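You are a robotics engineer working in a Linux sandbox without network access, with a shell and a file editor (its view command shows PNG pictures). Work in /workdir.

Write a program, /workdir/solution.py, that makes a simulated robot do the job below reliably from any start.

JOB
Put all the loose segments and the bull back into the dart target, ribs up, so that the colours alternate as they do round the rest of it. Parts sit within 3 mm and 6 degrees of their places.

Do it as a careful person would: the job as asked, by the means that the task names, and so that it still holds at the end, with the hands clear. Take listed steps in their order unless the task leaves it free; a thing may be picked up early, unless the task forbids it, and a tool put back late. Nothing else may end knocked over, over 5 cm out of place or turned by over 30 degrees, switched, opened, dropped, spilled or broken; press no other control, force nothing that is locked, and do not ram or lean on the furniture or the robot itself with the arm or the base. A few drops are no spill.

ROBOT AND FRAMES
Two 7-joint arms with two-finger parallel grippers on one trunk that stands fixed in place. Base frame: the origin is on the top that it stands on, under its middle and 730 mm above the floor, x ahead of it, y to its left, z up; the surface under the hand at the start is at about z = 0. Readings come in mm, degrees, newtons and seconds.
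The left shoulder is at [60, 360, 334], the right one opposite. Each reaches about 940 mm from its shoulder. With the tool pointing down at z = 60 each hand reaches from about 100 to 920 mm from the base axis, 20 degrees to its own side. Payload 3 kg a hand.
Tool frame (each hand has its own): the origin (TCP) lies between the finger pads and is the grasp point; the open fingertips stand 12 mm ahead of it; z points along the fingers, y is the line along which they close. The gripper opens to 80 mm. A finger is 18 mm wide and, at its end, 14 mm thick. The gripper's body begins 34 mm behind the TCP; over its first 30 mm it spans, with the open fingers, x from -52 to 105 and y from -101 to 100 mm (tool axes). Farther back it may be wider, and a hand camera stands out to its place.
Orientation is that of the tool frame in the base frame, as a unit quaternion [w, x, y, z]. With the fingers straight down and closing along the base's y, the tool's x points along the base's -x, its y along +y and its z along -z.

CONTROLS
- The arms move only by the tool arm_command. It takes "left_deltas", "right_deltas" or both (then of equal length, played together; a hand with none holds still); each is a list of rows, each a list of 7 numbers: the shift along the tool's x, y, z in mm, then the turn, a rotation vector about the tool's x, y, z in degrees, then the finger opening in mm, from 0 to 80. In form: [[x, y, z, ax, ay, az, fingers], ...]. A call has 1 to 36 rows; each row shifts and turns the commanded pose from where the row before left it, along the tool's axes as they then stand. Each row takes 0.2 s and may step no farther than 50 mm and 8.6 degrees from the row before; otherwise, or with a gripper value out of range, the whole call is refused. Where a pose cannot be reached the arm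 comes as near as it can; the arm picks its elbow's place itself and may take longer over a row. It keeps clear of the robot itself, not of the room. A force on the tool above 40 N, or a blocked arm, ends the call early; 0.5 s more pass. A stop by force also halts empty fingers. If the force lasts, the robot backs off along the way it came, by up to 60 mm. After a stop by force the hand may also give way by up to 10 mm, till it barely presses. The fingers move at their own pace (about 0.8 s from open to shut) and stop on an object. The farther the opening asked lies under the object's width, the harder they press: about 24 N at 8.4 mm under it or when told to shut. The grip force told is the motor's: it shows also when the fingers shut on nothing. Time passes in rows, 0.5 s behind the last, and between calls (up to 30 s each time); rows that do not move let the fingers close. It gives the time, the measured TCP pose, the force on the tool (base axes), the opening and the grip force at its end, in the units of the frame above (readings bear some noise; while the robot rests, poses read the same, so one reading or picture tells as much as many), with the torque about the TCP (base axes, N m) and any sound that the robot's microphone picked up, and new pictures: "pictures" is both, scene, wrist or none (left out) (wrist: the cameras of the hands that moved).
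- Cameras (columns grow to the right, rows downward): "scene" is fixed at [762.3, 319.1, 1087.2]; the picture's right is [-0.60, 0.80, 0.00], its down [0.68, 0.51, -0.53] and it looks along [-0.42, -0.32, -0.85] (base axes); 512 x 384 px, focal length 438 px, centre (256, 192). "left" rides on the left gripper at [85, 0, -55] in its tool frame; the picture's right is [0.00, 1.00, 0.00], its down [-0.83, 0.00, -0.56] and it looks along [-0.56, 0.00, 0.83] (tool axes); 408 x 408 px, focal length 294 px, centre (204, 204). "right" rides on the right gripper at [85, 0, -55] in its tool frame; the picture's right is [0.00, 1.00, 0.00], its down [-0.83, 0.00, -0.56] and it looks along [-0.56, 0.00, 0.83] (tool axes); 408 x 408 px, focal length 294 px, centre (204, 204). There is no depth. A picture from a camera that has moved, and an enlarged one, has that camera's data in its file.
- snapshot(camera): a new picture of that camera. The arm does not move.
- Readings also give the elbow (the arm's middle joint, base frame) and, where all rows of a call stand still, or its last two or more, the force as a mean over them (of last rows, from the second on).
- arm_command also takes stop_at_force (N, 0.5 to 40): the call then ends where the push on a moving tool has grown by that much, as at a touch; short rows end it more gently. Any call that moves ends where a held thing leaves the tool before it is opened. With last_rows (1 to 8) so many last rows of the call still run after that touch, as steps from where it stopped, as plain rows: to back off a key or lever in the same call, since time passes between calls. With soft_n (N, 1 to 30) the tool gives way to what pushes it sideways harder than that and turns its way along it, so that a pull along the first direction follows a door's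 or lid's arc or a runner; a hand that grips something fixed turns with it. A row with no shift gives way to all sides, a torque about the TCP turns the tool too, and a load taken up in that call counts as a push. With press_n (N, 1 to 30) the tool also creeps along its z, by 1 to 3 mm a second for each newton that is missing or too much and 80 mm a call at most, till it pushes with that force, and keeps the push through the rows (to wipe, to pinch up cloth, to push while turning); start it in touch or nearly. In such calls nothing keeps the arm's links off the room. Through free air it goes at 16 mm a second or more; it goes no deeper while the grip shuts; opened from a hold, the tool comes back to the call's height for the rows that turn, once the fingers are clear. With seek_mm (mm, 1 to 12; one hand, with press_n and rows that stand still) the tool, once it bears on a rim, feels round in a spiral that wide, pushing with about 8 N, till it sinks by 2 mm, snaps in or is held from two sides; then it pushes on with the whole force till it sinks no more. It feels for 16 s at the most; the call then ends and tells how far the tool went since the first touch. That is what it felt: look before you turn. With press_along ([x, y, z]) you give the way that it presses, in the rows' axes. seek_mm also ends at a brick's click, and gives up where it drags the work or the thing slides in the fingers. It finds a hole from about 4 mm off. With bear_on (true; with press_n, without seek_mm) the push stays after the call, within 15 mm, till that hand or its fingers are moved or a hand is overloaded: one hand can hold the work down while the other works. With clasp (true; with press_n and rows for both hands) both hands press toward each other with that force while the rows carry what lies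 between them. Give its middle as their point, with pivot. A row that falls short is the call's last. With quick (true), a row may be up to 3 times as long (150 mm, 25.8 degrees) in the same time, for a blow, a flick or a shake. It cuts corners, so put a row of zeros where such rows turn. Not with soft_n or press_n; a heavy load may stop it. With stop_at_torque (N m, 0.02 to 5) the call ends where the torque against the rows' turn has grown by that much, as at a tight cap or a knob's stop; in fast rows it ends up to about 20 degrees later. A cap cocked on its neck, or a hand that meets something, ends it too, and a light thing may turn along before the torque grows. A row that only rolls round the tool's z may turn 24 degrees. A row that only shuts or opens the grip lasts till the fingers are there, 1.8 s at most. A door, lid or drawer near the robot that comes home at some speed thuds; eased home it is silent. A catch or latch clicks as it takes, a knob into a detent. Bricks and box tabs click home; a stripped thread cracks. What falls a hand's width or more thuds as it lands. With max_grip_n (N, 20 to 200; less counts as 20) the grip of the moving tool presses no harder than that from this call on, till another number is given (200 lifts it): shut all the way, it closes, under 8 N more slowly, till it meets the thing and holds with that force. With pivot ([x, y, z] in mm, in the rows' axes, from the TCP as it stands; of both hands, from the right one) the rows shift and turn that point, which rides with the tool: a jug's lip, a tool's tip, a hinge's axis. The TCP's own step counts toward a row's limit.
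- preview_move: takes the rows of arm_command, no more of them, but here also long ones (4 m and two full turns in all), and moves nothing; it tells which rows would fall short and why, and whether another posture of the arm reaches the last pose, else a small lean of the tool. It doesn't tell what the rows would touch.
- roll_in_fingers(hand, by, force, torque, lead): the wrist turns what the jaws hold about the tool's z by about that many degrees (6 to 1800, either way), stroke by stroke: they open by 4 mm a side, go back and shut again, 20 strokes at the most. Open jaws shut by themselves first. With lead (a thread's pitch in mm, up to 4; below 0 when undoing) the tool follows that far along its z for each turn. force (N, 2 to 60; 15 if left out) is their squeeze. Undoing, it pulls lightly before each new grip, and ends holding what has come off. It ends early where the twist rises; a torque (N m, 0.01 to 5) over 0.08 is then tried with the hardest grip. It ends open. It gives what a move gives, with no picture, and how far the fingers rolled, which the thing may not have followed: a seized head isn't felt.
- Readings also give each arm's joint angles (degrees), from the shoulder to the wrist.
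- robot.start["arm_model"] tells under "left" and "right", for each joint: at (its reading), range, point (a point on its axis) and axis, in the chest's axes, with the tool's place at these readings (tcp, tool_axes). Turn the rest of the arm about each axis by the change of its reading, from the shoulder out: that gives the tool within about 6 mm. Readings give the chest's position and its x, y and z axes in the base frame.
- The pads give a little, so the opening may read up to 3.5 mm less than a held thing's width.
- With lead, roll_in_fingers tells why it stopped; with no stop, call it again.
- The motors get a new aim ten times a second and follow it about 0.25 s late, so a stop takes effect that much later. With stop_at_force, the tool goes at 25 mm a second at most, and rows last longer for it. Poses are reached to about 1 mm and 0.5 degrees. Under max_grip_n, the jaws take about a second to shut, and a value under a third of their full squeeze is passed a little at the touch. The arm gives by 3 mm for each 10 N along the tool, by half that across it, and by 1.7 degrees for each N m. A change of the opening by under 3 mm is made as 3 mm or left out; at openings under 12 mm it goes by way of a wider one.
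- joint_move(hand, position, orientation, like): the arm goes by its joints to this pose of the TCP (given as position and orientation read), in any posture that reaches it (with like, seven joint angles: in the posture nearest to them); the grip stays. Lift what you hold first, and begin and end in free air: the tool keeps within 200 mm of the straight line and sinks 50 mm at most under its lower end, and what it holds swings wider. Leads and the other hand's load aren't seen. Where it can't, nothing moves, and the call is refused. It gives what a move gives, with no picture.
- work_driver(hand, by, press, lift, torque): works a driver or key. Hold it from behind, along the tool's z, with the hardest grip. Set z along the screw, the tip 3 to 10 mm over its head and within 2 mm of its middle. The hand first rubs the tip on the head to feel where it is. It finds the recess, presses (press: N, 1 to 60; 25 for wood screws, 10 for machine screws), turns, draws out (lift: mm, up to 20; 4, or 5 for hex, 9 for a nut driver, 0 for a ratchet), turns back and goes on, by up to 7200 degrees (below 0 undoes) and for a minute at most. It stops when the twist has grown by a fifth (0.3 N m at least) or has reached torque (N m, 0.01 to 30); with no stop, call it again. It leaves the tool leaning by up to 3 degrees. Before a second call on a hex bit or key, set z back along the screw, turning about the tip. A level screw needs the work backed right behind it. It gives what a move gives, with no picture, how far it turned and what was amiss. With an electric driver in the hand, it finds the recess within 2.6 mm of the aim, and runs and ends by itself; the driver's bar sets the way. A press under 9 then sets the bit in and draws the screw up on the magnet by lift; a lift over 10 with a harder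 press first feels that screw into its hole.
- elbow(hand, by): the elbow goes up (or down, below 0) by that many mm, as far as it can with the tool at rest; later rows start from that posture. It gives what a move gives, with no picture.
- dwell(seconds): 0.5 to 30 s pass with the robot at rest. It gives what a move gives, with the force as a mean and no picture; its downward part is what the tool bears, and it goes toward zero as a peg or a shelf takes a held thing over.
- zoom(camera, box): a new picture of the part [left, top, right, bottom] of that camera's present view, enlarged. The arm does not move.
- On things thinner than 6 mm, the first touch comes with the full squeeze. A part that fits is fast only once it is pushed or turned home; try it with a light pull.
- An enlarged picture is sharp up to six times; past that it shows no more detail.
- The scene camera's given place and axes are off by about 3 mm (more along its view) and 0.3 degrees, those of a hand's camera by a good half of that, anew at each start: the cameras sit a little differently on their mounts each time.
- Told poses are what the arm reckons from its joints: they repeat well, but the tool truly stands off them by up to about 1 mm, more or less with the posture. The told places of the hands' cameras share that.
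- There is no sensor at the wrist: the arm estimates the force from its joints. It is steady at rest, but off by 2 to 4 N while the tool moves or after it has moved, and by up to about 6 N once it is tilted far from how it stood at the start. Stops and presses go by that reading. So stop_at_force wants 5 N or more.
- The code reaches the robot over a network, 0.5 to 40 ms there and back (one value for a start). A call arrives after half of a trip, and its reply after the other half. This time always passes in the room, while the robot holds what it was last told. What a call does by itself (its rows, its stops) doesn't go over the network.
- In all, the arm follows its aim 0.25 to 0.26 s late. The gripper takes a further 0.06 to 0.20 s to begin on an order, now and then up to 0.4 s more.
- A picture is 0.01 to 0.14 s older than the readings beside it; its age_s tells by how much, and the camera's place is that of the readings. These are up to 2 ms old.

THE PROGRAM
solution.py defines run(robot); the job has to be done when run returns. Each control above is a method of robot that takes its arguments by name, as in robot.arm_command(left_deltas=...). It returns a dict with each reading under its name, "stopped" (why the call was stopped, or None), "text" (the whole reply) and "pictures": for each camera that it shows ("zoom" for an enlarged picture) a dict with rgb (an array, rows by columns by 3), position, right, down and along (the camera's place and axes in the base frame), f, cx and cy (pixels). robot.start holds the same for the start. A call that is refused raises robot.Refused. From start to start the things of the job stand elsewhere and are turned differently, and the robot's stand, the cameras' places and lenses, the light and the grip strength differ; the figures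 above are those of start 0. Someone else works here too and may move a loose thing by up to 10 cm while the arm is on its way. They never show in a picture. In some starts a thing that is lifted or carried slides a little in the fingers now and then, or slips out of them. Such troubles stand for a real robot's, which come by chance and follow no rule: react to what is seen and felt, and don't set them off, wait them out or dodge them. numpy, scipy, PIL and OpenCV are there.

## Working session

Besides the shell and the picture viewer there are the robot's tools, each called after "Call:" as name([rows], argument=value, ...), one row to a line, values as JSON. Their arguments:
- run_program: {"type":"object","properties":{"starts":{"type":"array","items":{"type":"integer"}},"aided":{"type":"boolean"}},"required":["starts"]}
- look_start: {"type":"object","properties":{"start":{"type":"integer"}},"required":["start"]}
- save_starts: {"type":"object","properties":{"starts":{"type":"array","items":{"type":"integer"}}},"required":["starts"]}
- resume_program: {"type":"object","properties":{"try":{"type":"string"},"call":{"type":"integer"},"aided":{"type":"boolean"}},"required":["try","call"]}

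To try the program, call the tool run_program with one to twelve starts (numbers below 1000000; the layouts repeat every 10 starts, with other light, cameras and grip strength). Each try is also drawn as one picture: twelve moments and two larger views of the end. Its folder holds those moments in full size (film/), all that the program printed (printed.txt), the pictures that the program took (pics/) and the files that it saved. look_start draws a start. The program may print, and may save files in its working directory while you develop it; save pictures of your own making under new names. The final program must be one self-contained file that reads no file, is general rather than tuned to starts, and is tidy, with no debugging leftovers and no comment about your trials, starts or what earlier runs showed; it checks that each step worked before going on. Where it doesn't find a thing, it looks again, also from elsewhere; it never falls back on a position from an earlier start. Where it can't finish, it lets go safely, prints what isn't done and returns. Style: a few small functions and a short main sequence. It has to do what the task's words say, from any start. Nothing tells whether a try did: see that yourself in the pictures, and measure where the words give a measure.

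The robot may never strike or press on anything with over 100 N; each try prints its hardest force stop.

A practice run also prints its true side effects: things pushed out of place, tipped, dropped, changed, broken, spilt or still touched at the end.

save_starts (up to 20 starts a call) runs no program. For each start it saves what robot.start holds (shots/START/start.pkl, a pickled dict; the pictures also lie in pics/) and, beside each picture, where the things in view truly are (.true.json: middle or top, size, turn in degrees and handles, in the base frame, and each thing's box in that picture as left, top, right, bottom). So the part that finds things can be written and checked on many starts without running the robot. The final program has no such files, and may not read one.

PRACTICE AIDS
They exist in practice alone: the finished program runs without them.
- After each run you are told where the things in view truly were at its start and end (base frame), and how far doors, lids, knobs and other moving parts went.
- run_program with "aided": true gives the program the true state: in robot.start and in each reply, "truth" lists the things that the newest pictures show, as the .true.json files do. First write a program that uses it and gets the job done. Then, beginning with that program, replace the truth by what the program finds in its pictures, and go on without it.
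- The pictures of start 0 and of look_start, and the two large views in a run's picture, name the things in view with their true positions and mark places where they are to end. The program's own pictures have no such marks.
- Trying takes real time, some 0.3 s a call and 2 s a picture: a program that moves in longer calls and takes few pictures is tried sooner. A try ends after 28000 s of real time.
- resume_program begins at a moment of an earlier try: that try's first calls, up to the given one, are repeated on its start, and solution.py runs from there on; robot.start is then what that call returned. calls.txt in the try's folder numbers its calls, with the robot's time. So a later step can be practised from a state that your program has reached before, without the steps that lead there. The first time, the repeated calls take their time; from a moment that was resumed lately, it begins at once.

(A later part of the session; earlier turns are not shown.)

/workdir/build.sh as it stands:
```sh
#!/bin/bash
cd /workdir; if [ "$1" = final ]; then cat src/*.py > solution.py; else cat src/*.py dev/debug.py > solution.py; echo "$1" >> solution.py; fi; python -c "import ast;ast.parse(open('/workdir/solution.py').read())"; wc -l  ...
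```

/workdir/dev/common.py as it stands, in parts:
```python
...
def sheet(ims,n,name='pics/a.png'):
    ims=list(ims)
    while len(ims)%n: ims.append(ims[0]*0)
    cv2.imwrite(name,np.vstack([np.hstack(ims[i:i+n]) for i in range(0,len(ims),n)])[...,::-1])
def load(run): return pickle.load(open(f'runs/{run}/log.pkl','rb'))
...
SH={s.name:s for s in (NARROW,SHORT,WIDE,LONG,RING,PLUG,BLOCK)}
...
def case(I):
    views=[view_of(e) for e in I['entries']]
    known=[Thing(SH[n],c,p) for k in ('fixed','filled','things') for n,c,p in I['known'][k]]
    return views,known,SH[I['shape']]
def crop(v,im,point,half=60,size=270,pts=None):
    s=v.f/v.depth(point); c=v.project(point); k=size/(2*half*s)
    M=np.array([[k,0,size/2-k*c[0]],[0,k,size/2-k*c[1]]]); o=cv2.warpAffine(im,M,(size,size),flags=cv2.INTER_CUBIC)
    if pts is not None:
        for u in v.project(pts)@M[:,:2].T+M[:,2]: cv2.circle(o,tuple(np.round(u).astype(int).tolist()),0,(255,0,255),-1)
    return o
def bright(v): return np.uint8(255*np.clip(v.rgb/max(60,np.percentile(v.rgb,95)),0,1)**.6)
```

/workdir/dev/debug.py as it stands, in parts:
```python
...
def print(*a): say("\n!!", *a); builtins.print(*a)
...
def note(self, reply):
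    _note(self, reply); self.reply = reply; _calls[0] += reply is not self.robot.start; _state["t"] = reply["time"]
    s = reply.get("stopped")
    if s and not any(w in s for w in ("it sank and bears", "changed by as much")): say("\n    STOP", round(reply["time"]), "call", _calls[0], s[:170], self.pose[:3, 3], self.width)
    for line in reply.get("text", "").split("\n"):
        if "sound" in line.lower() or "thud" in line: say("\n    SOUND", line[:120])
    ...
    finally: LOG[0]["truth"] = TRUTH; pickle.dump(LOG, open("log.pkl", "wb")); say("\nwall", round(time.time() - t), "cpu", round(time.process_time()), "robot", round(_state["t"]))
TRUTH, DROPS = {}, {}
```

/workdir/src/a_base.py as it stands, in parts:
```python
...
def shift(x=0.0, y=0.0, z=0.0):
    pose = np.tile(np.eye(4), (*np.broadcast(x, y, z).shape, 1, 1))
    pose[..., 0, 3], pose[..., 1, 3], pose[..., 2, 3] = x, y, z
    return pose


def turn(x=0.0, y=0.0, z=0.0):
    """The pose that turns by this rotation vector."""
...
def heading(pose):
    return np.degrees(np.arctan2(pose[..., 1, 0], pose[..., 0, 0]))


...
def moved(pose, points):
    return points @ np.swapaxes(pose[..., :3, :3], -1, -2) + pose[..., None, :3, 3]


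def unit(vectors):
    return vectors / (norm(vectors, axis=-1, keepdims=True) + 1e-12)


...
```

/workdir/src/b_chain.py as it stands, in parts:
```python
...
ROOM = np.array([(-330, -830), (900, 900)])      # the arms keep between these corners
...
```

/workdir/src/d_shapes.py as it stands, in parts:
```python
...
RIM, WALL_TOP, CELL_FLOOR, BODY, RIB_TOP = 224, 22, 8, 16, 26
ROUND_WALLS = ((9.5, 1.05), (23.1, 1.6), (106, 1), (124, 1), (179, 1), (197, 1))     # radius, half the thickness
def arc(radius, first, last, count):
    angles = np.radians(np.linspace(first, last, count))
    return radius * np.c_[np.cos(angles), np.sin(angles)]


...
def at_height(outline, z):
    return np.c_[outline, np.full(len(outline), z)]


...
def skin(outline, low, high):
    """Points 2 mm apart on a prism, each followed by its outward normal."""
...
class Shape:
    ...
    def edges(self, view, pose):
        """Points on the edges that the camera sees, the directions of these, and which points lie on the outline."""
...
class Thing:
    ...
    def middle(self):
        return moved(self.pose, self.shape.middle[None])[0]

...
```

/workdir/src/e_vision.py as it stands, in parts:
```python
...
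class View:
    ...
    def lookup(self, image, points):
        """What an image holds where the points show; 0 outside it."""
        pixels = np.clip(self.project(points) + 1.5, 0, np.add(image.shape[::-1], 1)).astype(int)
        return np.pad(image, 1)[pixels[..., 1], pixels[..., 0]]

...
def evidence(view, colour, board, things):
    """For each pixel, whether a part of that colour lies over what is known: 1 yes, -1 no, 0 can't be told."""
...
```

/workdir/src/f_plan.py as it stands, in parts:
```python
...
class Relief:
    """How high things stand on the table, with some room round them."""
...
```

View /workdir/pics/a.png

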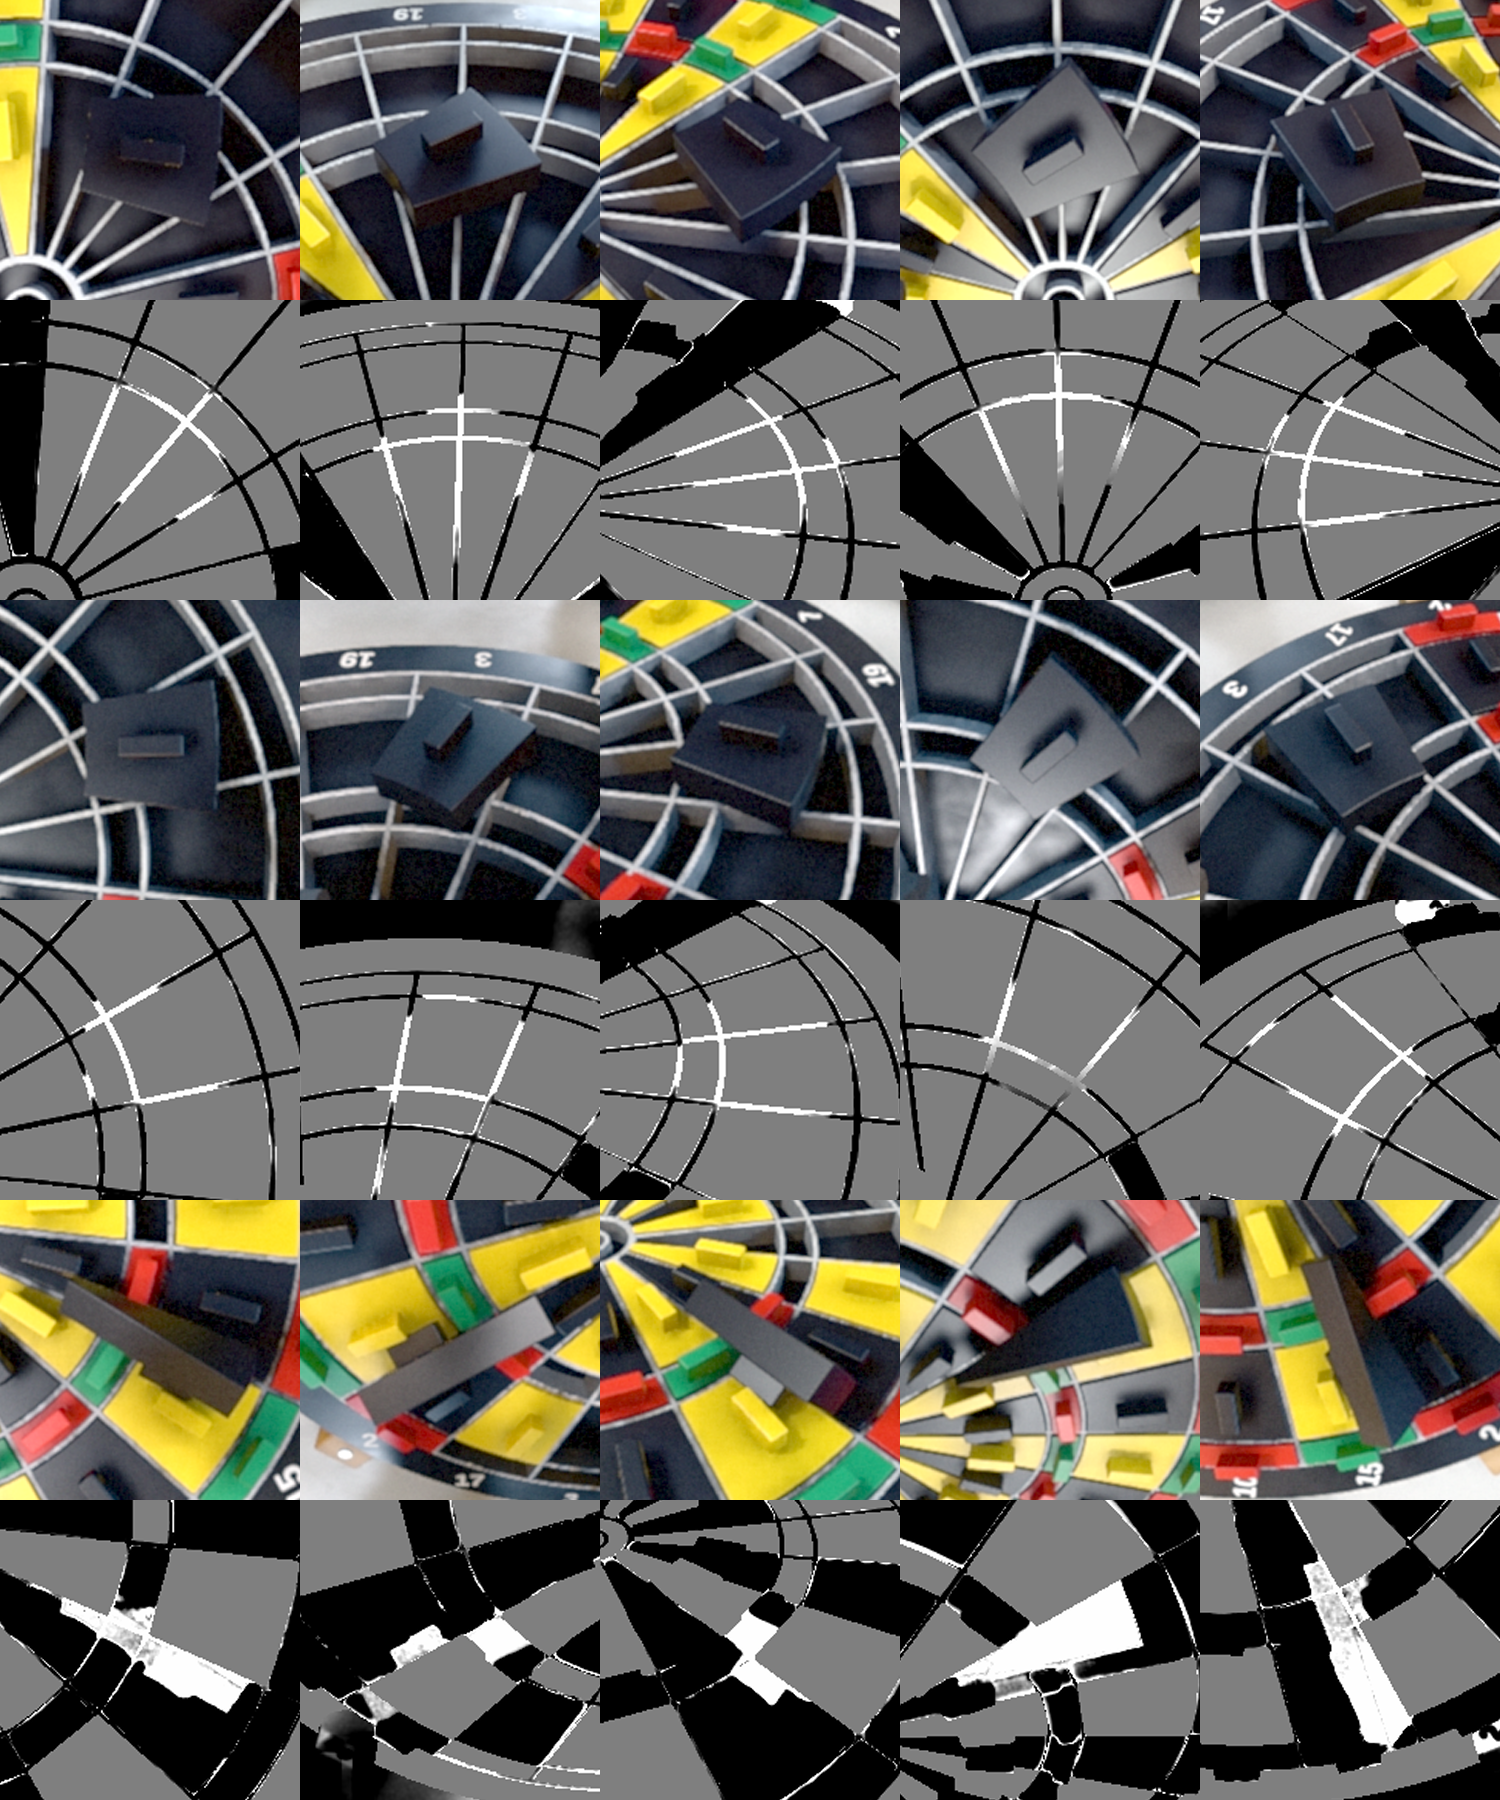

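```bash
cd /workdir && python - <<'EOF'
def sub(p,a,b):
    s=open(p).read(); assert s.count(a)==1,(p,a,s.count(a)); open(p,'w').write(s.replace(a,b))
sub('dev/debug.py','''    s = reply.get("stopped")
''','''    s = reply.get("stopped")
    if time.time() - _T0 > CAP: raise SystemExit("dev wall cap")
''')
sub('dev/debug.py','TRUTH, DROPS = {}, {}','TRUTH, DROPS, _T0, CAP = {}, {}, time.time(), 1500')
EOF
cat > dev/loc.py <<'EOF'
def creases(shape):
    rows=[]
    for index,(outline,low,high) in enumerate(shape.prisms):
        ahead=np.roll(outline,-1,0); along=at_height(unit(ahead-outline),0); side=np.cross(along,[0,0,1]); L=norm(ahead-outline,axis=1)[:,None]
        for z,up in ((low,-1),(high,1))[index:]:
            rows.append(np.c_[at_height((outline+ahead)/2,z),along*L,side,np.tile([0,0,up],(len(side),1))])
        before=np.roll(side,1,0); sharp=(side*before).sum(1)<.8
        for z in range(low+1,high,2):
            rows.append(np.c_[at_height(outline,z),np.tile([0,0,2.],(len(side),1)),side,before][sharp])
    return np.vstack(rows)
def ground_map(board,things):
    heights=np.zeros((ROOM[1]-ROOM[0])[::-1],np.uint8)
    def fill(points,z): cv2.fillConvexPoly(heights,cv2.convexHull(np.int32(16*(points[:,:2]-ROOM[0]))),int(z),shift=4)
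    c=np.int32(16*(board[:2,3]-ROOM[0])).tolist()
    cv2.circle(heights,c,16*RIM,WALL_TOP,-1,shift=4); cv2.circle(heights,c,16*196,CELL_FLOOR,-1,shift=4)
    p=moved(board,WALLS_MID); heights[Relief.index(p)]=WALL_TOP
    p=np.vstack([moved(t.pose,t.shape.skin) for t in things]); p=np.vstack([p+[x,y,0] for x in(-.5,.5) for y in (-.5,.5)])
    np.maximum.at(heights,Relief.index(p),p[:,2].clip(0).round().astype(np.uint8))
    return heights.astype(np.float32)
WALLS_MID=np.vstack([at_height(arc(r,0,360,1500),0) for r,_ in ROUND_WALLS]+[at_height(arc(r,9,351,20),0) for r in np.arange(24,197,.7)])
def grain(view):
    du,dv=view.slopes; uu,vv,uv=(du*du).sum(2),(dv*dv).sum(2),(du*dv).sum(2)
    return np.dstack([uu-vv,2*uv])*(view.free/(uu+vv+G0))[...,None]
def proj(view,poses,points):
    K=np.array([[view.f,0,view.centre[0]],[0,view.f,view.centre[1]],[0,0,1]])
    x,y,z=np.swapaxes(np.float32(K@(inv(view.camera)@poses)[:,:3])@np.float32(np.c_[points,np.ones(len(points))].T),0,1)
    return x/z,y/z
def some(n,count): 
    c=np.random.default_rng(0).permutation(n)[:count]; return c,n/len(c)
def score(views,maps,heights,shape,poses,count,parts=False):
    c,k=some(len(shape.skin),count); e,ke=some(len(shape.creases),count); P,D,A,B=np.hsplit(shape.creases[e],4); fill=edge=0
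    for view,(image,grains) in zip(views,maps):
        toward=np.float32(unit(((view.eye-poses[:,:3,3])[:,None]@poses[:,:3,:3])[:,0]-shape.middle))
        fill+=4*k*(cv2.remap(image,*proj(view,poses,shape.skin[c]),cv2.INTER_NEAREST)*np.maximum(toward@np.float32(shape.normals[c].T),0)).sum(1)
        u,v=proj(view,poses,P); du,dv=proj(view,poses,P+D); du-=u; dv-=v
        g=cv2.remap(grains,u,v,cv2.INTER_LINEAR); vis=np.maximum(toward@np.float32(A.T),toward@np.float32(B.T))>0
        if not shape.round: vis&=(toward[:,2:]>-.15)|(P[:,2]<=BODY)
        edge+=ke*(vis*(g[...,0]*(dv*dv-du*du)-2*g[...,1]*du*dv)/(np.hypot(du,dv)+1e-3)).sum(1)*view.depth(poses[0,:3,3])/view.f
    x,y,z=np.swapaxes(np.float32(poses[:,:3]-np.pad(ROOM[0][:,None],((0,1),(3,0))))@np.float32(np.c_[shape.skin[c],np.ones(len(c))].T),0,1)
    depth=cv2.remap(heights,x,y,cv2.INTER_NEAREST)-z
    sunk=k*np.clip(depth-1.5,0,4).sum(1); hover=np.clip(-depth.max(1)-2,0,None)
    out=np.array([fill/len(views),edge/len(views),sunk,hover])
    return out if parts else W@out
G0=.05; W=np.array([1,2,-.5,-5]); N=12000; IT=20
def locate2(views,images,heights,shape,point):
    grains=[np.float32(grain(v)) for v in views]; images=[np.float32(i) for i in images]
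    def blurred(sigma): return [[cv2.GaussianBlur(m,(0,0),sigma*v.f/v.depth(point))*k for m,k in zip(ms,(1,1+sigma/2))] for v,*ms in zip(views,images,grains)]
    random=np.random.default_rng(0)
    grid=np.mgrid[-60:61:3,-60:61:3,8:50:3].reshape(3,-1).T+[*point[:2],0]
    votes=sum(view.lookup(m[0],grid) for view,m in zip(views,blurred(6)))
    poses=shift(*np.tile(grid[votes.argmax()],(N//3,1)).T)
    poses=poses@turn(*Rotation.random(len(poses),random).as_rotvec(degrees=True).T)
    for spread in np.geomspace(7,.3,IT):
        steps=random.normal(0,spread,(6,N//len(poses),len(poses))); steps[:,0]=0
        trials=(shift(*steps[:3])@poses@turn(*2.5*steps[3:])).reshape(-1,4,4)
        scores=score(views,blurred(.2+spread/3),heights,shape,trials@shift(*-shape.middle),120 if spread>2 else 250)
        best=scores.reshape(-1,len(poses)).argmax(0)*len(poses)+np.arange(len(poses))
        poses=trials[best[np.argsort(-scores[best])[:max(int(len(poses)*.65),30)]]]
    pose=poses[:1]@shift(*-shape.middle); m=blurred(.3)
    a=score(views,m,heights,shape,pose,9999,True)[:,0]; t=score(views,[(abs(i),g) for i,g in m],heights,shape,pose,9999,True)[0,0]
    return pose[0],a[0]/(t+30),a
for s in SH.values(): s.creases=creases(s)
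EOF
cat > dev/loctest.py <<'EOF'
exec(open('dev/common.py').read()); exec(open('dev/loc.py').read()); exec(sys.argv[2] if len(sys.argv)>2 else '')
cv2.setNumThreads(1)
A=pickle.load(open('dev/inspects.pkl','rb'))
for k in eval(sys.argv[1]):
    I=A[k]; views,known,sh=case(I); g=I['g']; t0=time.time()
    images=[evidence(v,I['colour'],I['board'],known) for v in views]
    pose,s,a=locate2(views,images,ground_map(I['board'],known),sh,I['point'])
    m=moved(pose,sh.middle[None])[0]; tilt=np.degrees(np.arccos(pose[2,2])); e=(m-g['centre']) if g else m*0
    dy=(heading(pose@turn(z=-90))-g['yaw']+180)%360-180 if g else 0
    print(k,I['colour'][0],sh.name[:5],'s%.2f'%s,a.round().astype(int),'tilt %d/%s'%(tilt,g and g['tilt']),'dy %d'%dy,e.round().astype(int),'%.0fs'%(time.time()-t0),'BAD'*int(bool(g) and (norm(e)>3.5 or abs(tilt-g['tilt'])>10)),flush=True)
EOF
export OMP_NUM_THREADS=1 OPENBLAS_NUM_THREADS=1; (python dev/loctest.py "[0,1,2,6,23,27,29,35,40]" > /tmp/a.txt 2>&1 &); python dev/loctest.py "[42,43,44,46,47,48,50,52,63]"; sleep 5; cat /tmp/a.txt
```

```text
42 b wide  s0.84 [2068  283    2    0] tilt 2/0 dy 0 [-1  0 -1] 21s 
43 b wide  s0.89 [1506  266    0    0] tilt 89/90 dy 3 [-1 -1 -1] 20s 
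44 b wide  s0.78 [1849  244    0    0] tilt 177/180 dy 0 [-2 -1 -1] 22s 
46 b wide  s0.96 [2145  241    0    0] tilt 156/156 dy -1 [-1 -1 -2] 24s 
47 b wide  s0.60 [1449   34   41    0] tilt 154/90 dy 49 [ -9   8 -14] 20s BAD
48 y narro s0.75 [823 237  51   0] tilt 91/90 dy 79 [-10   1   0] 19s BAD
50 y narro s0.94 [1096  336   28    0] tilt 1/0 dy 0 [ 0  0 -1] 21s 
52 b narro s0.74 [763 230   0   0] tilt 127/125 dy 0 [-1 -1 -1] 22s 
63 y wide  s0.98 [1959  265   18    0] tilt 159/21 dy -179 [-4 -1 -8] 21s BAD
0 b wide  s0.91 [382 227   0   0] tilt 1/0 dy 0 [0 0 0] 19s 
1 b wide  s0.92 [1688  250    2    0] tilt 90/90 dy 0 [ 0  0 -2] 21s 
2 b wide  s0.85 [2073  313    6    0] tilt 0/0 dy 0 [ 0  0 -1] 22s 
6 y wide  s0.97 [2418  368    0    0] tilt 1/0 dy 0 [ 0  1 -1] 22s 
23 y wide  s0.98 [2455  274    0    0] tilt 156/156 dy 0 [ 0 -1 -2] 22s 
27 r long  s0.96 [1274  197    0    0] tilt 88/90 dy 179 [-1  1  1] 22s 
29 g long  s0.97 [1317  186    0    0] tilt 80/80 dy -179 [0 0 0] 23s 
35 g short s0.82 [508 128   0   0] tilt 179/180 dy 0 [0 0 0] 20s 
40 b wide  s0.85 [276 256   0   0] tilt 1/0 dy 0 [-1  0  0] 21s 
```

```bash
cd /workdir && cat > dev/locshow.py <<'EOF'
exec(open('dev/common.py').read()); exec(open('dev/loc.py').read()); exec(sys.argv[2] if len(sys.argv)>2 else '')
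A=pickle.load(open('dev/inspects.pkl','rb')); ims=[]
for k in eval(sys.argv[1]):
    I=A[k]; views,known,sh=case(I); g=I['g']; p=np.array(g['centre']) if g else I['point']
    images=[evidence(v,I['colour'],I['board'],known) for v in views]
    pose,s,a=locate2(views,images,ground_map(I['board'],known),sh,I['point']); print(k,g)
    ims+=[crop(v,bright(v),p,size=260,pts=moved(pose,sh.edges(v,pose)[0])) for v in views]
    ims+=[crop(v,np.uint8(np.dstack([127+127*i]*3)),p,size=260) for v,i in zip(views,images)]
sheet(ims,5)
EOF
python dev/locshow.py "[47,48,63]"
```

```text
47 {'name': 'wide segment', 'centre': [429.0, -454.0, 27.0], 'size': [53.0, 53.0, 26.0], 'yaw': -31.0, 'tilt': 90, 'foot_top_z': [0.0, 53.0]}
48 {'name': 'narrow segment', 'centre': [361.0, 8.0, 38.0], 'size': [30.0, 79.0, 26.0], 'yaw': 82.0, 'tilt': 90, 'foot_top_z': [23.0, 54.0]}
63 {'name': 'wide segment', 'centre': [255.0, -128.0, 42.0], 'size': [53.0, 53.0, 26.0], 'yaw': 126.0, 'tilt': 21, 'foot_top_z': [17.0, 68.0]}
```

View /workdir/pics/a.png

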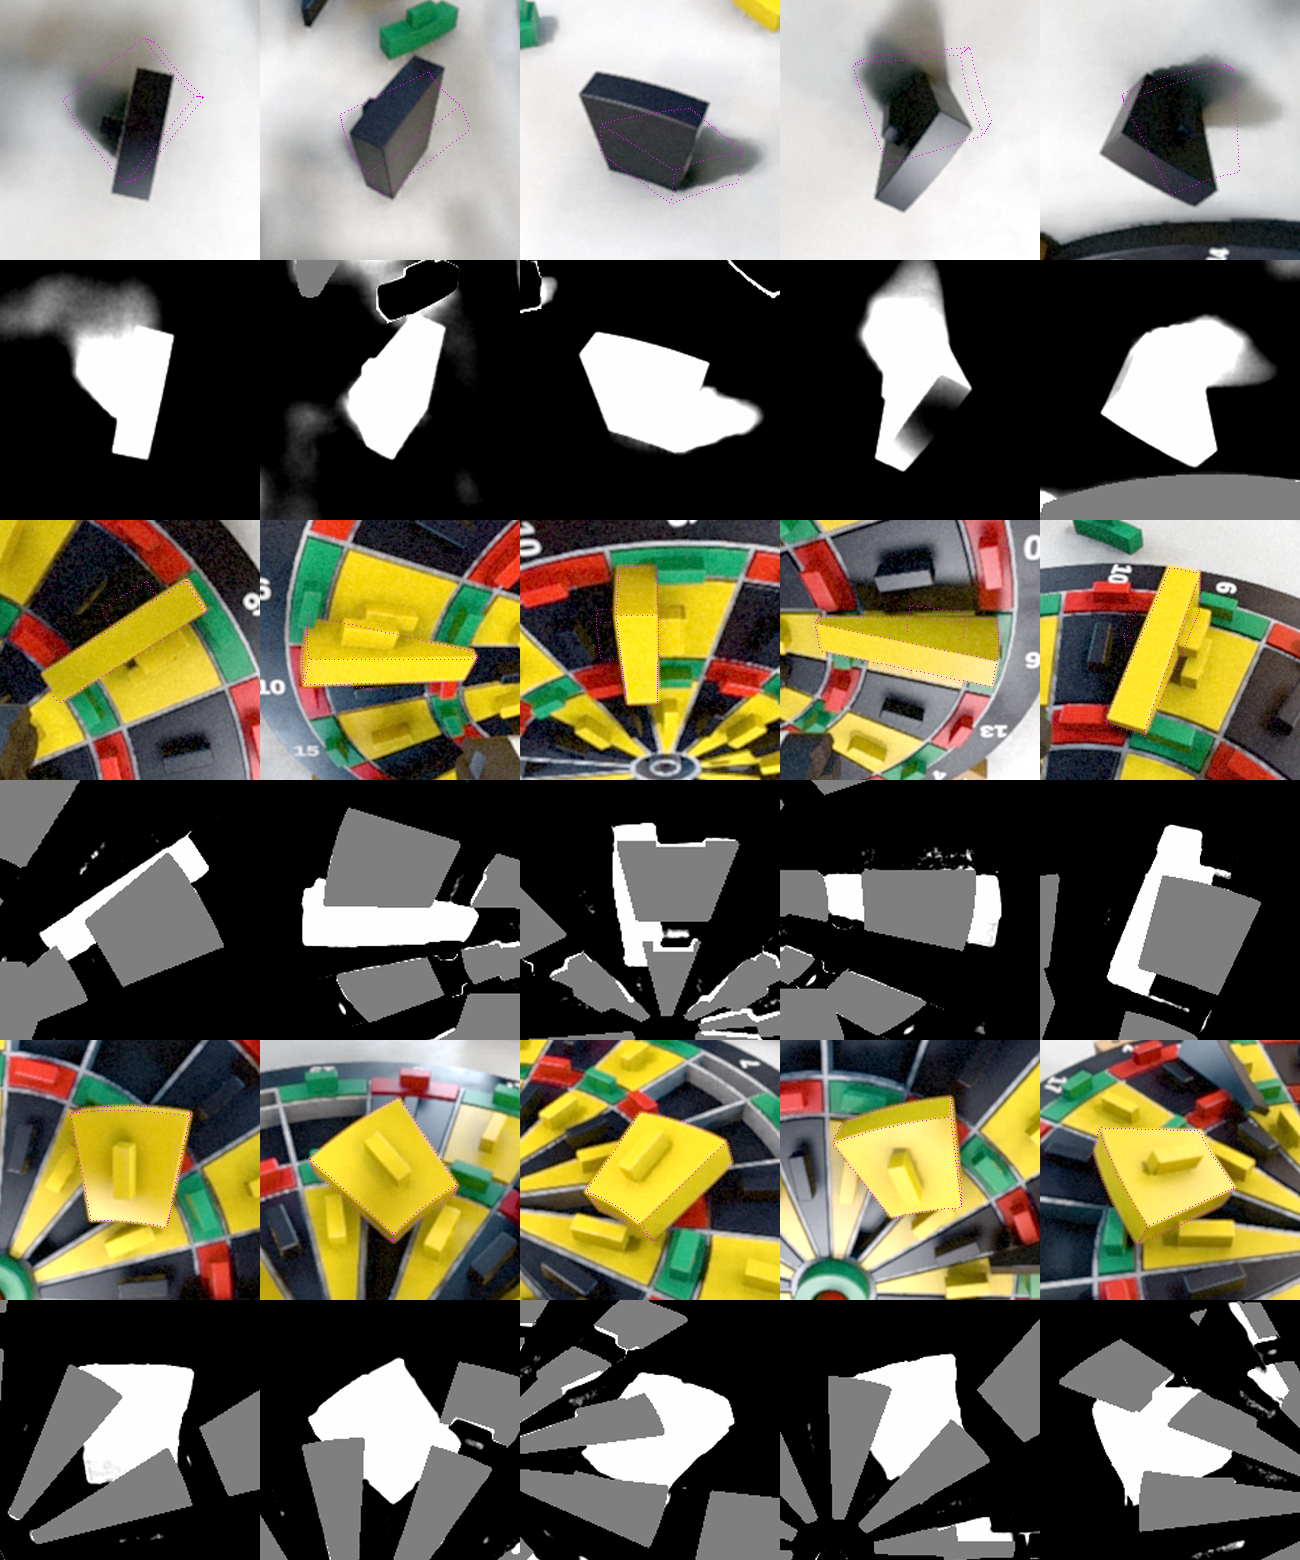

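```bash
cd /workdir && python - <<'EOF'
def sub(p,a,b):
    s=open(p).read(); assert s.count(a)==1,(p,a,s.count(a)); open(p,'w').write(s.replace(a,b))
p='dev/loc.py'
sub(p,"(cv2.remap(image,*proj(view,poses,shape.skin[c]),cv2.INTER_NEAREST)*np","(np.minimum(cv2.remap(image,*proj(view,poses,shape.skin[c]),cv2.INTER_NEAREST),np.float32(shape.round|(shape.skin[c,2]<=BODY)))*np")
sub(p,"W=np.array([1,2,-.5,-5]); N=12000; IT=20","W=np.array([1,5,-1,-10]); N=3000; IT=18; SEED=0")
sub(p,"random=np.random.default_rng(0)\n    grid","random=np.random.default_rng(SEED)\n    grid")
sub(p,"poses=shift(*np.tile(grid[votes.argmax()],(N//3,1)).T)","poses=shift(*random.choice(grid[np.argsort(-votes)[:150]],N).T)")
sub(p,"steps=random.normal(0,spread,(6,N//len(poses),len(poses))); steps[:,0]=0","steps=random.normal(0,spread,(6,int(2*(N/len(poses))**.7)+1,len(poses))); steps[:,0]=0; steps[3,1]+=72")
sub(p,"trials=(shift(*steps[:3])@poses@turn(*2.5*steps[3:])).reshape(-1,4,4)","steps[[0,1,2,4,5],1]=0; steps[3,1]=72\n        trials=(shift(*steps[:3])@poses@turn(*2.5*steps[3:])).reshape(-1,4,4)")
sub(p,"trials@shift(*-shape.middle),120 if spread>2 else 250)","trials@shift(*-pivot),80 if spread>2 else 200)")
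sub(p,"pose=poses[:1]@shift(*-shape.middle)","pose=poses[:1]@shift(*-pivot)")
sub(p,"    random=np.random.default_rng(SEED)","    pivot=np.r_[shape.middle[:2],shape.prisms[0][2]/2]; random=np.random.default_rng(SEED)")
sub(p,"max(int(len(poses)*.65),30)","max(int(len(poses)*.7),20)")
EOF
export OMP_NUM_THREADS=1 OPENBLAS_NUM_THREADS=1; (python dev/loctest.py "range(0,71,2)" > /tmp/a.txt 2>&1 &); python dev/loctest.py "range(1,71,2)" > /tmp/b.txt; sleep 8; sort -n /tmp/a.txt /tmp/b.txt | awk '/BAD/ || NR%5==0 || /None/'
```

```text
4 b wide  s0.83 [1804  329    5    0] tilt 1/0 dy 0 [ 0  0 -1] 3s 
5 b wide  s0.95 [1684  263    0    0] tilt 90/90 dy -173 [-8  6 -1] 4s BAD
9 y wide  s0.95 [1506  288    0    0] tilt 88/90 dy 7 [ 0 -1  0] 3s 
14 y wide  s0.93 [1386  293    0    0] tilt 91/90 dy 0 [ 0 -1 -1] 3s 
19 y wide  s0.96 [2156  377    0    0] tilt 0/0 dy 0 [ 0  0 -1] 4s 
24 y wide  s0.96 [1558  271    0    0] tilt 90/90 dy 0 [0 0 0] 3s 
29 g long  s0.97 [1066  237    0    0] tilt 80/80 dy 0 [ 0  0 -1] 4s 
33 g bull  s0.95 [1317  140    0    0] tilt 175/None dy 0 [0 0 0] 3s 
34 g bull  s0.95 [1297  178    0    0] tilt 177/None dy 0 [0 0 0] 3s 
38 r bull  s0.84 [595  56   0   0] tilt 3/None dy 0 [0 0 0] 2s 
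39 r bull  s0.93 [653  69   0   0] tilt 1/None dy 0 [0 0 0] 3s 
44 b wide  s0.78 [1758  257    0    0] tilt 177/180 dy 0 [-1 -1  0] 3s 
47 b wide  s0.73 [1223  172    0    0] tilt 90/90 dy -175 [ 2 -2  3] 4s BAD
49 y narro s-0.85 [-431   21    4    0] tilt 58/0 dy 135 [ 16 154  28] 3s BAD
54 g long  s0.96 [1077  227    0    0] tilt 86/90 dy 0 [0 0 0] 4s 
59 g short s0.92 [549 124   0   0] tilt 120/121 dy 0 [0 0 0] 3s 
61 r bull  s0.94 [979  36   0   0] tilt 88/None dy 0 [0 0 0] 3s 
62 r bull  s0.96 [1026   45    0    0] tilt 90/None dy 0 [0 0 0] 3s 
64 y wide  s0.98 [1733  346    0    0] tilt 20/20 dy 0 [0 0 1] 4s 
69 y wide  s0.96 [1677  271    0    0] tilt 91/90 dy -8 [0 0 0] 3s 
```

```bash
cd /workdir && export OMP_NUM_THREADS=1 OPENBLAS_NUM_THREADS=1; C="[0,1,5,40,41,43,44,45,46,47,52,53,48,63,27]"
t() { echo "$1: $(for s in 1 2; do python dev/loctest.py "$C" "SEED=$s;$1" | grep BAD | cut -d' ' -f1; done | tr '\n' ' ')"; }
(t "W[1]=10" ; t "W[1]=10;N=6000" ) > /tmp/a.txt & t "W[1]=20"; t "W[1]=10;G0=.02"; wait; cat /tmp/a.txt
```

```text
W[1]=20: 
W[1]=10;G0=.02: 
W[1]=10: 
W[1]=10;N=6000: 
```

```bash
cd /workdir && grep -B1 -E 'STOP' runs/020_start2[01]/dev.txt | cut -d- -f2- | cut -c1-300 | grep -v '^$' | awk 'NR<=6 || /force|self|block|clear/' | head -24; grep -B2 "wasn't lifted" runs/020_start21/dev.txt | cut -c1-250; grep -A12 -E 'INJECTED' runs/020_start21/dev.txt | grep -E '^\[v' | cut -c1-140 | head -30
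```

```text
[v128 t1376 c665] yellow wide segment at 203, -663 r y90 l-41>50 w56/68 c12.8 -> [ 192. -670.] RELAY T-0.5 T-0.9 w53.9
673.    78.8] 2.9
-
[v151 t1642 c814] yellow wide segment at 204, -664 r y270 l57>-33 w56/68 c13.7 -> [ 192.1 -670.1] RELAY T0.8 T0.4 w53.5
674.5   31.5] 23.2
-
   inspect [448.4 205.2  22. ] True v 950 [451.1 202.5  21.9] x,z [-5.7 -8.1  1.6] [ 8.1 -5.8 -0.2]
[v950 t12139 c5873] yellow wide segment at 440, 210 l y90 l-41>50 w56/68 c6.6 -> [451.1 202.5] RELAY T-0.4 T-2.3
!! yellow wide segment at 440, 210: the part wasn't lifted
[v18 t98 c72] black wide segment at 212, -127 l y285 l0>26 w56/68 c12.7 -> [ 433.2 -430. ] RELAY T13.3
[v80 t708 c396] yellow narrow segment at 367, 19 r y195 l57>-41 w21/33 c30.1 -> [375.1 144.4] RELAY T3.3 T-0.3 w15.2 T-0.2
[v113 t1099 c617] black narrow segment at 275, -27 l y255 l0>-41 w43/55 c12.8 -> [375.1 144.4] RELAY T0.3
[v193 t1945 c1051] green long ring segment at 134, 17 l y180 l-12>-33 w56/68 c25.9 -> [465.3 200. ] RELAY T-0.3 T-0.9 w56.0 T2.1
[v199 t2013 c1083] green long ring segment at 466, 202 r y225 l-33>50 w57/69 c9.5 -> [465.3 200. ] RELAY T-0.0 T-0.3 w55.6 T3.5
[v219 t2218 c1209] green short ring segment at 278, -94 l y270 l0>0 w16/28 c4.4 -> [468.3 197.2] RELAY T0.7 T0.4 w14.8 T1.6
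[v225 t2300 c1246] green short ring segment at 468, 197 l y270 l0>0 w8/20 c0.0 -> [ 234.3 -158.4]  refit [-0.5 -0.1  0.6] .72 .20 .43 .16 T0
[v228 t2341 c1267] red short ring segment at 257, -448 r y270 l39>39 w16/28 c8.8 -> [375.1 144.4] RELAY refit [ 2.3 -0.9 -1.1] .84 .23 .52 .
[v240 t2477 c1351] green short ring segment at 298, 114 l y90 l39>-41 w17/29 c15.9 -> [375.5 144.5] RELAY T0.1 T-0.1 w14.4 T4.8
[v246 t2564 c1391] green short ring segment at 379, 144 l y270 l0>0 w8/20 c0.6 -> [245.8 -88.2]  refit [-0.3 -0.6  0.8] .76 .15 .55 .16 T0.2
[v249 t2609 c1413] red short ring segment at 171, 185 r y180 l0>0 w35/47 c3.0 -> [465.3 200. ] RELAY refit [-2.7  0.4 -1.2] .73 .21 .42 .23 
[v261 t2747 c1497] red bull plug at 336, 21 r y165 l0>0 w37/49 c27.5 -> [468.3 197.2] RELAY T-0.0 T0.2 w35.2 T2.6
[v267 t2835 c1533] red bull plug at 483, 164 l y90 l-33>57 w16/28 c7.0 -> [475.3 180.3] RELAY T0.2 T0.4 w14.8 T2.8
[v289 t3164 c1701] yellow wide segment at 254, -134 l y180 l-23>64 w44/56 c28.7 -> [476.9 179.9] RELAY T5.0
```

```bash
cd /workdir && grep -h 'STOP' runs/020_start2[01]/dev.txt | cut -c1-260 | awk '{k=$5$6$7$8} !s[k]++ || /force/' | head; grep -B1 -h 'STOP.*force' runs/020_start2[01]/dev.txt | grep '^\[' | cut -c1-200; grep -A3 "v950" runs/020_start21/dev.txt | cut -c1-250;  grep -n "red long" runs/020_start21/dev.txt | cut -c1-200 | head -5; grep -E '^\[v' runs/020_start21/dev.txt | cut -d']' -f2 | cut -d' ' -f2-3 | uniq -c | tail -22
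```

```text
    STOP 1403 call 673 stopped (right hand): the held thing left the tool; the commanded pose is now the measured one [ 188.4 -673.    78.8] 2.9
    STOP 1684 call 827 stopped in row 13 (right hand): the held thing left the tool; the commanded pose is now the measured one [ 200.  -674.5   31.5] 23.2
    STOP 2733 call 1377 stopped in row 1 (right hand): the force on the tool passed its limit at 40 N (the readings are from after the stop); the commanded pose is now the measured one [ 195.3 -675.6   14.5] 52.6
    STOP 4374 call 2222 stopped in row 8 (right hand): the held thing left the tool; the commanded pose is now the measured one [ 318.8 -679.7   57.5] 0.0
    STOP 7618 call 4018 stopped in row 2 (right hand): the held thing left the tool; the commanded pose is now the measured one [ 229.3 -612.1   65. ] 0.0
    STOP 1128 call 625 stopped in row 1 (left hand): the force on the tool passed its limit at 46 N (the readings are from after the stop); the commanded pose is now the measured one [245.4 -21.3  55.1] 10.0
    STOP 1732 call 916 stopped in row 1 (left hand): the force on the tool passed its limit at 42 N (the readings are from after the stop); the commanded pose is now the measured one [252.  -24.3  56. ] 18.4
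[v241 t2683 c1359] yellow wide segment at 174, -672 r y60 l64>-23 w47/59 c12.8 -> [ 191.7 -670.7] RELAY T1.1 T1.0 w45.9 T0.6
[v113 t1099 c617] black narrow segment at 275, -27 l y255 l0>-41 w43/55 c12.8 -> [375.1 144.4] RELAY T0.3
[v167 t1698 c908] black narrow segment at 280, -33 l y75 l13>64 w43/55 c13.6 -> [375.1 144.4] RELAY T-0.3
[v950 t12139 c5873] yellow wide segment at 440, 210 l y90 l-41>50 w56/68 c6.6 -> [451.1 202.5] RELAY T-0.4 T-2.3
!! yellow wide segment at 440, 210: the part wasn't lifted
 T6.2
  search yellow wide segment at 440, 210 c 5892 v 950
155:[v179 t1812 c963] red long ring segment at 465, 201 l y0 l0>0 w20/32 c0.0 -> [ 162.5 -110.6]  refit [ 0.9 -0.8  0.3] .74 .17 .36 .20 T-0.3 w19.2 | P [-0.9 -0.   0.  -0.   0.2 -0.1] | P [ 0.3  0.2 
1467:!! not done: red long ring segment at 180, -225
      9 black wide
      1 yellow wide
      5 yellow narrow
     14 black narrow
      1 red long
      5 green long
      1 green bull
      3 green short
      2 red short
      3 green short
      2 red short
      4 red bull
      2 black wide
    308 yellow wide
```

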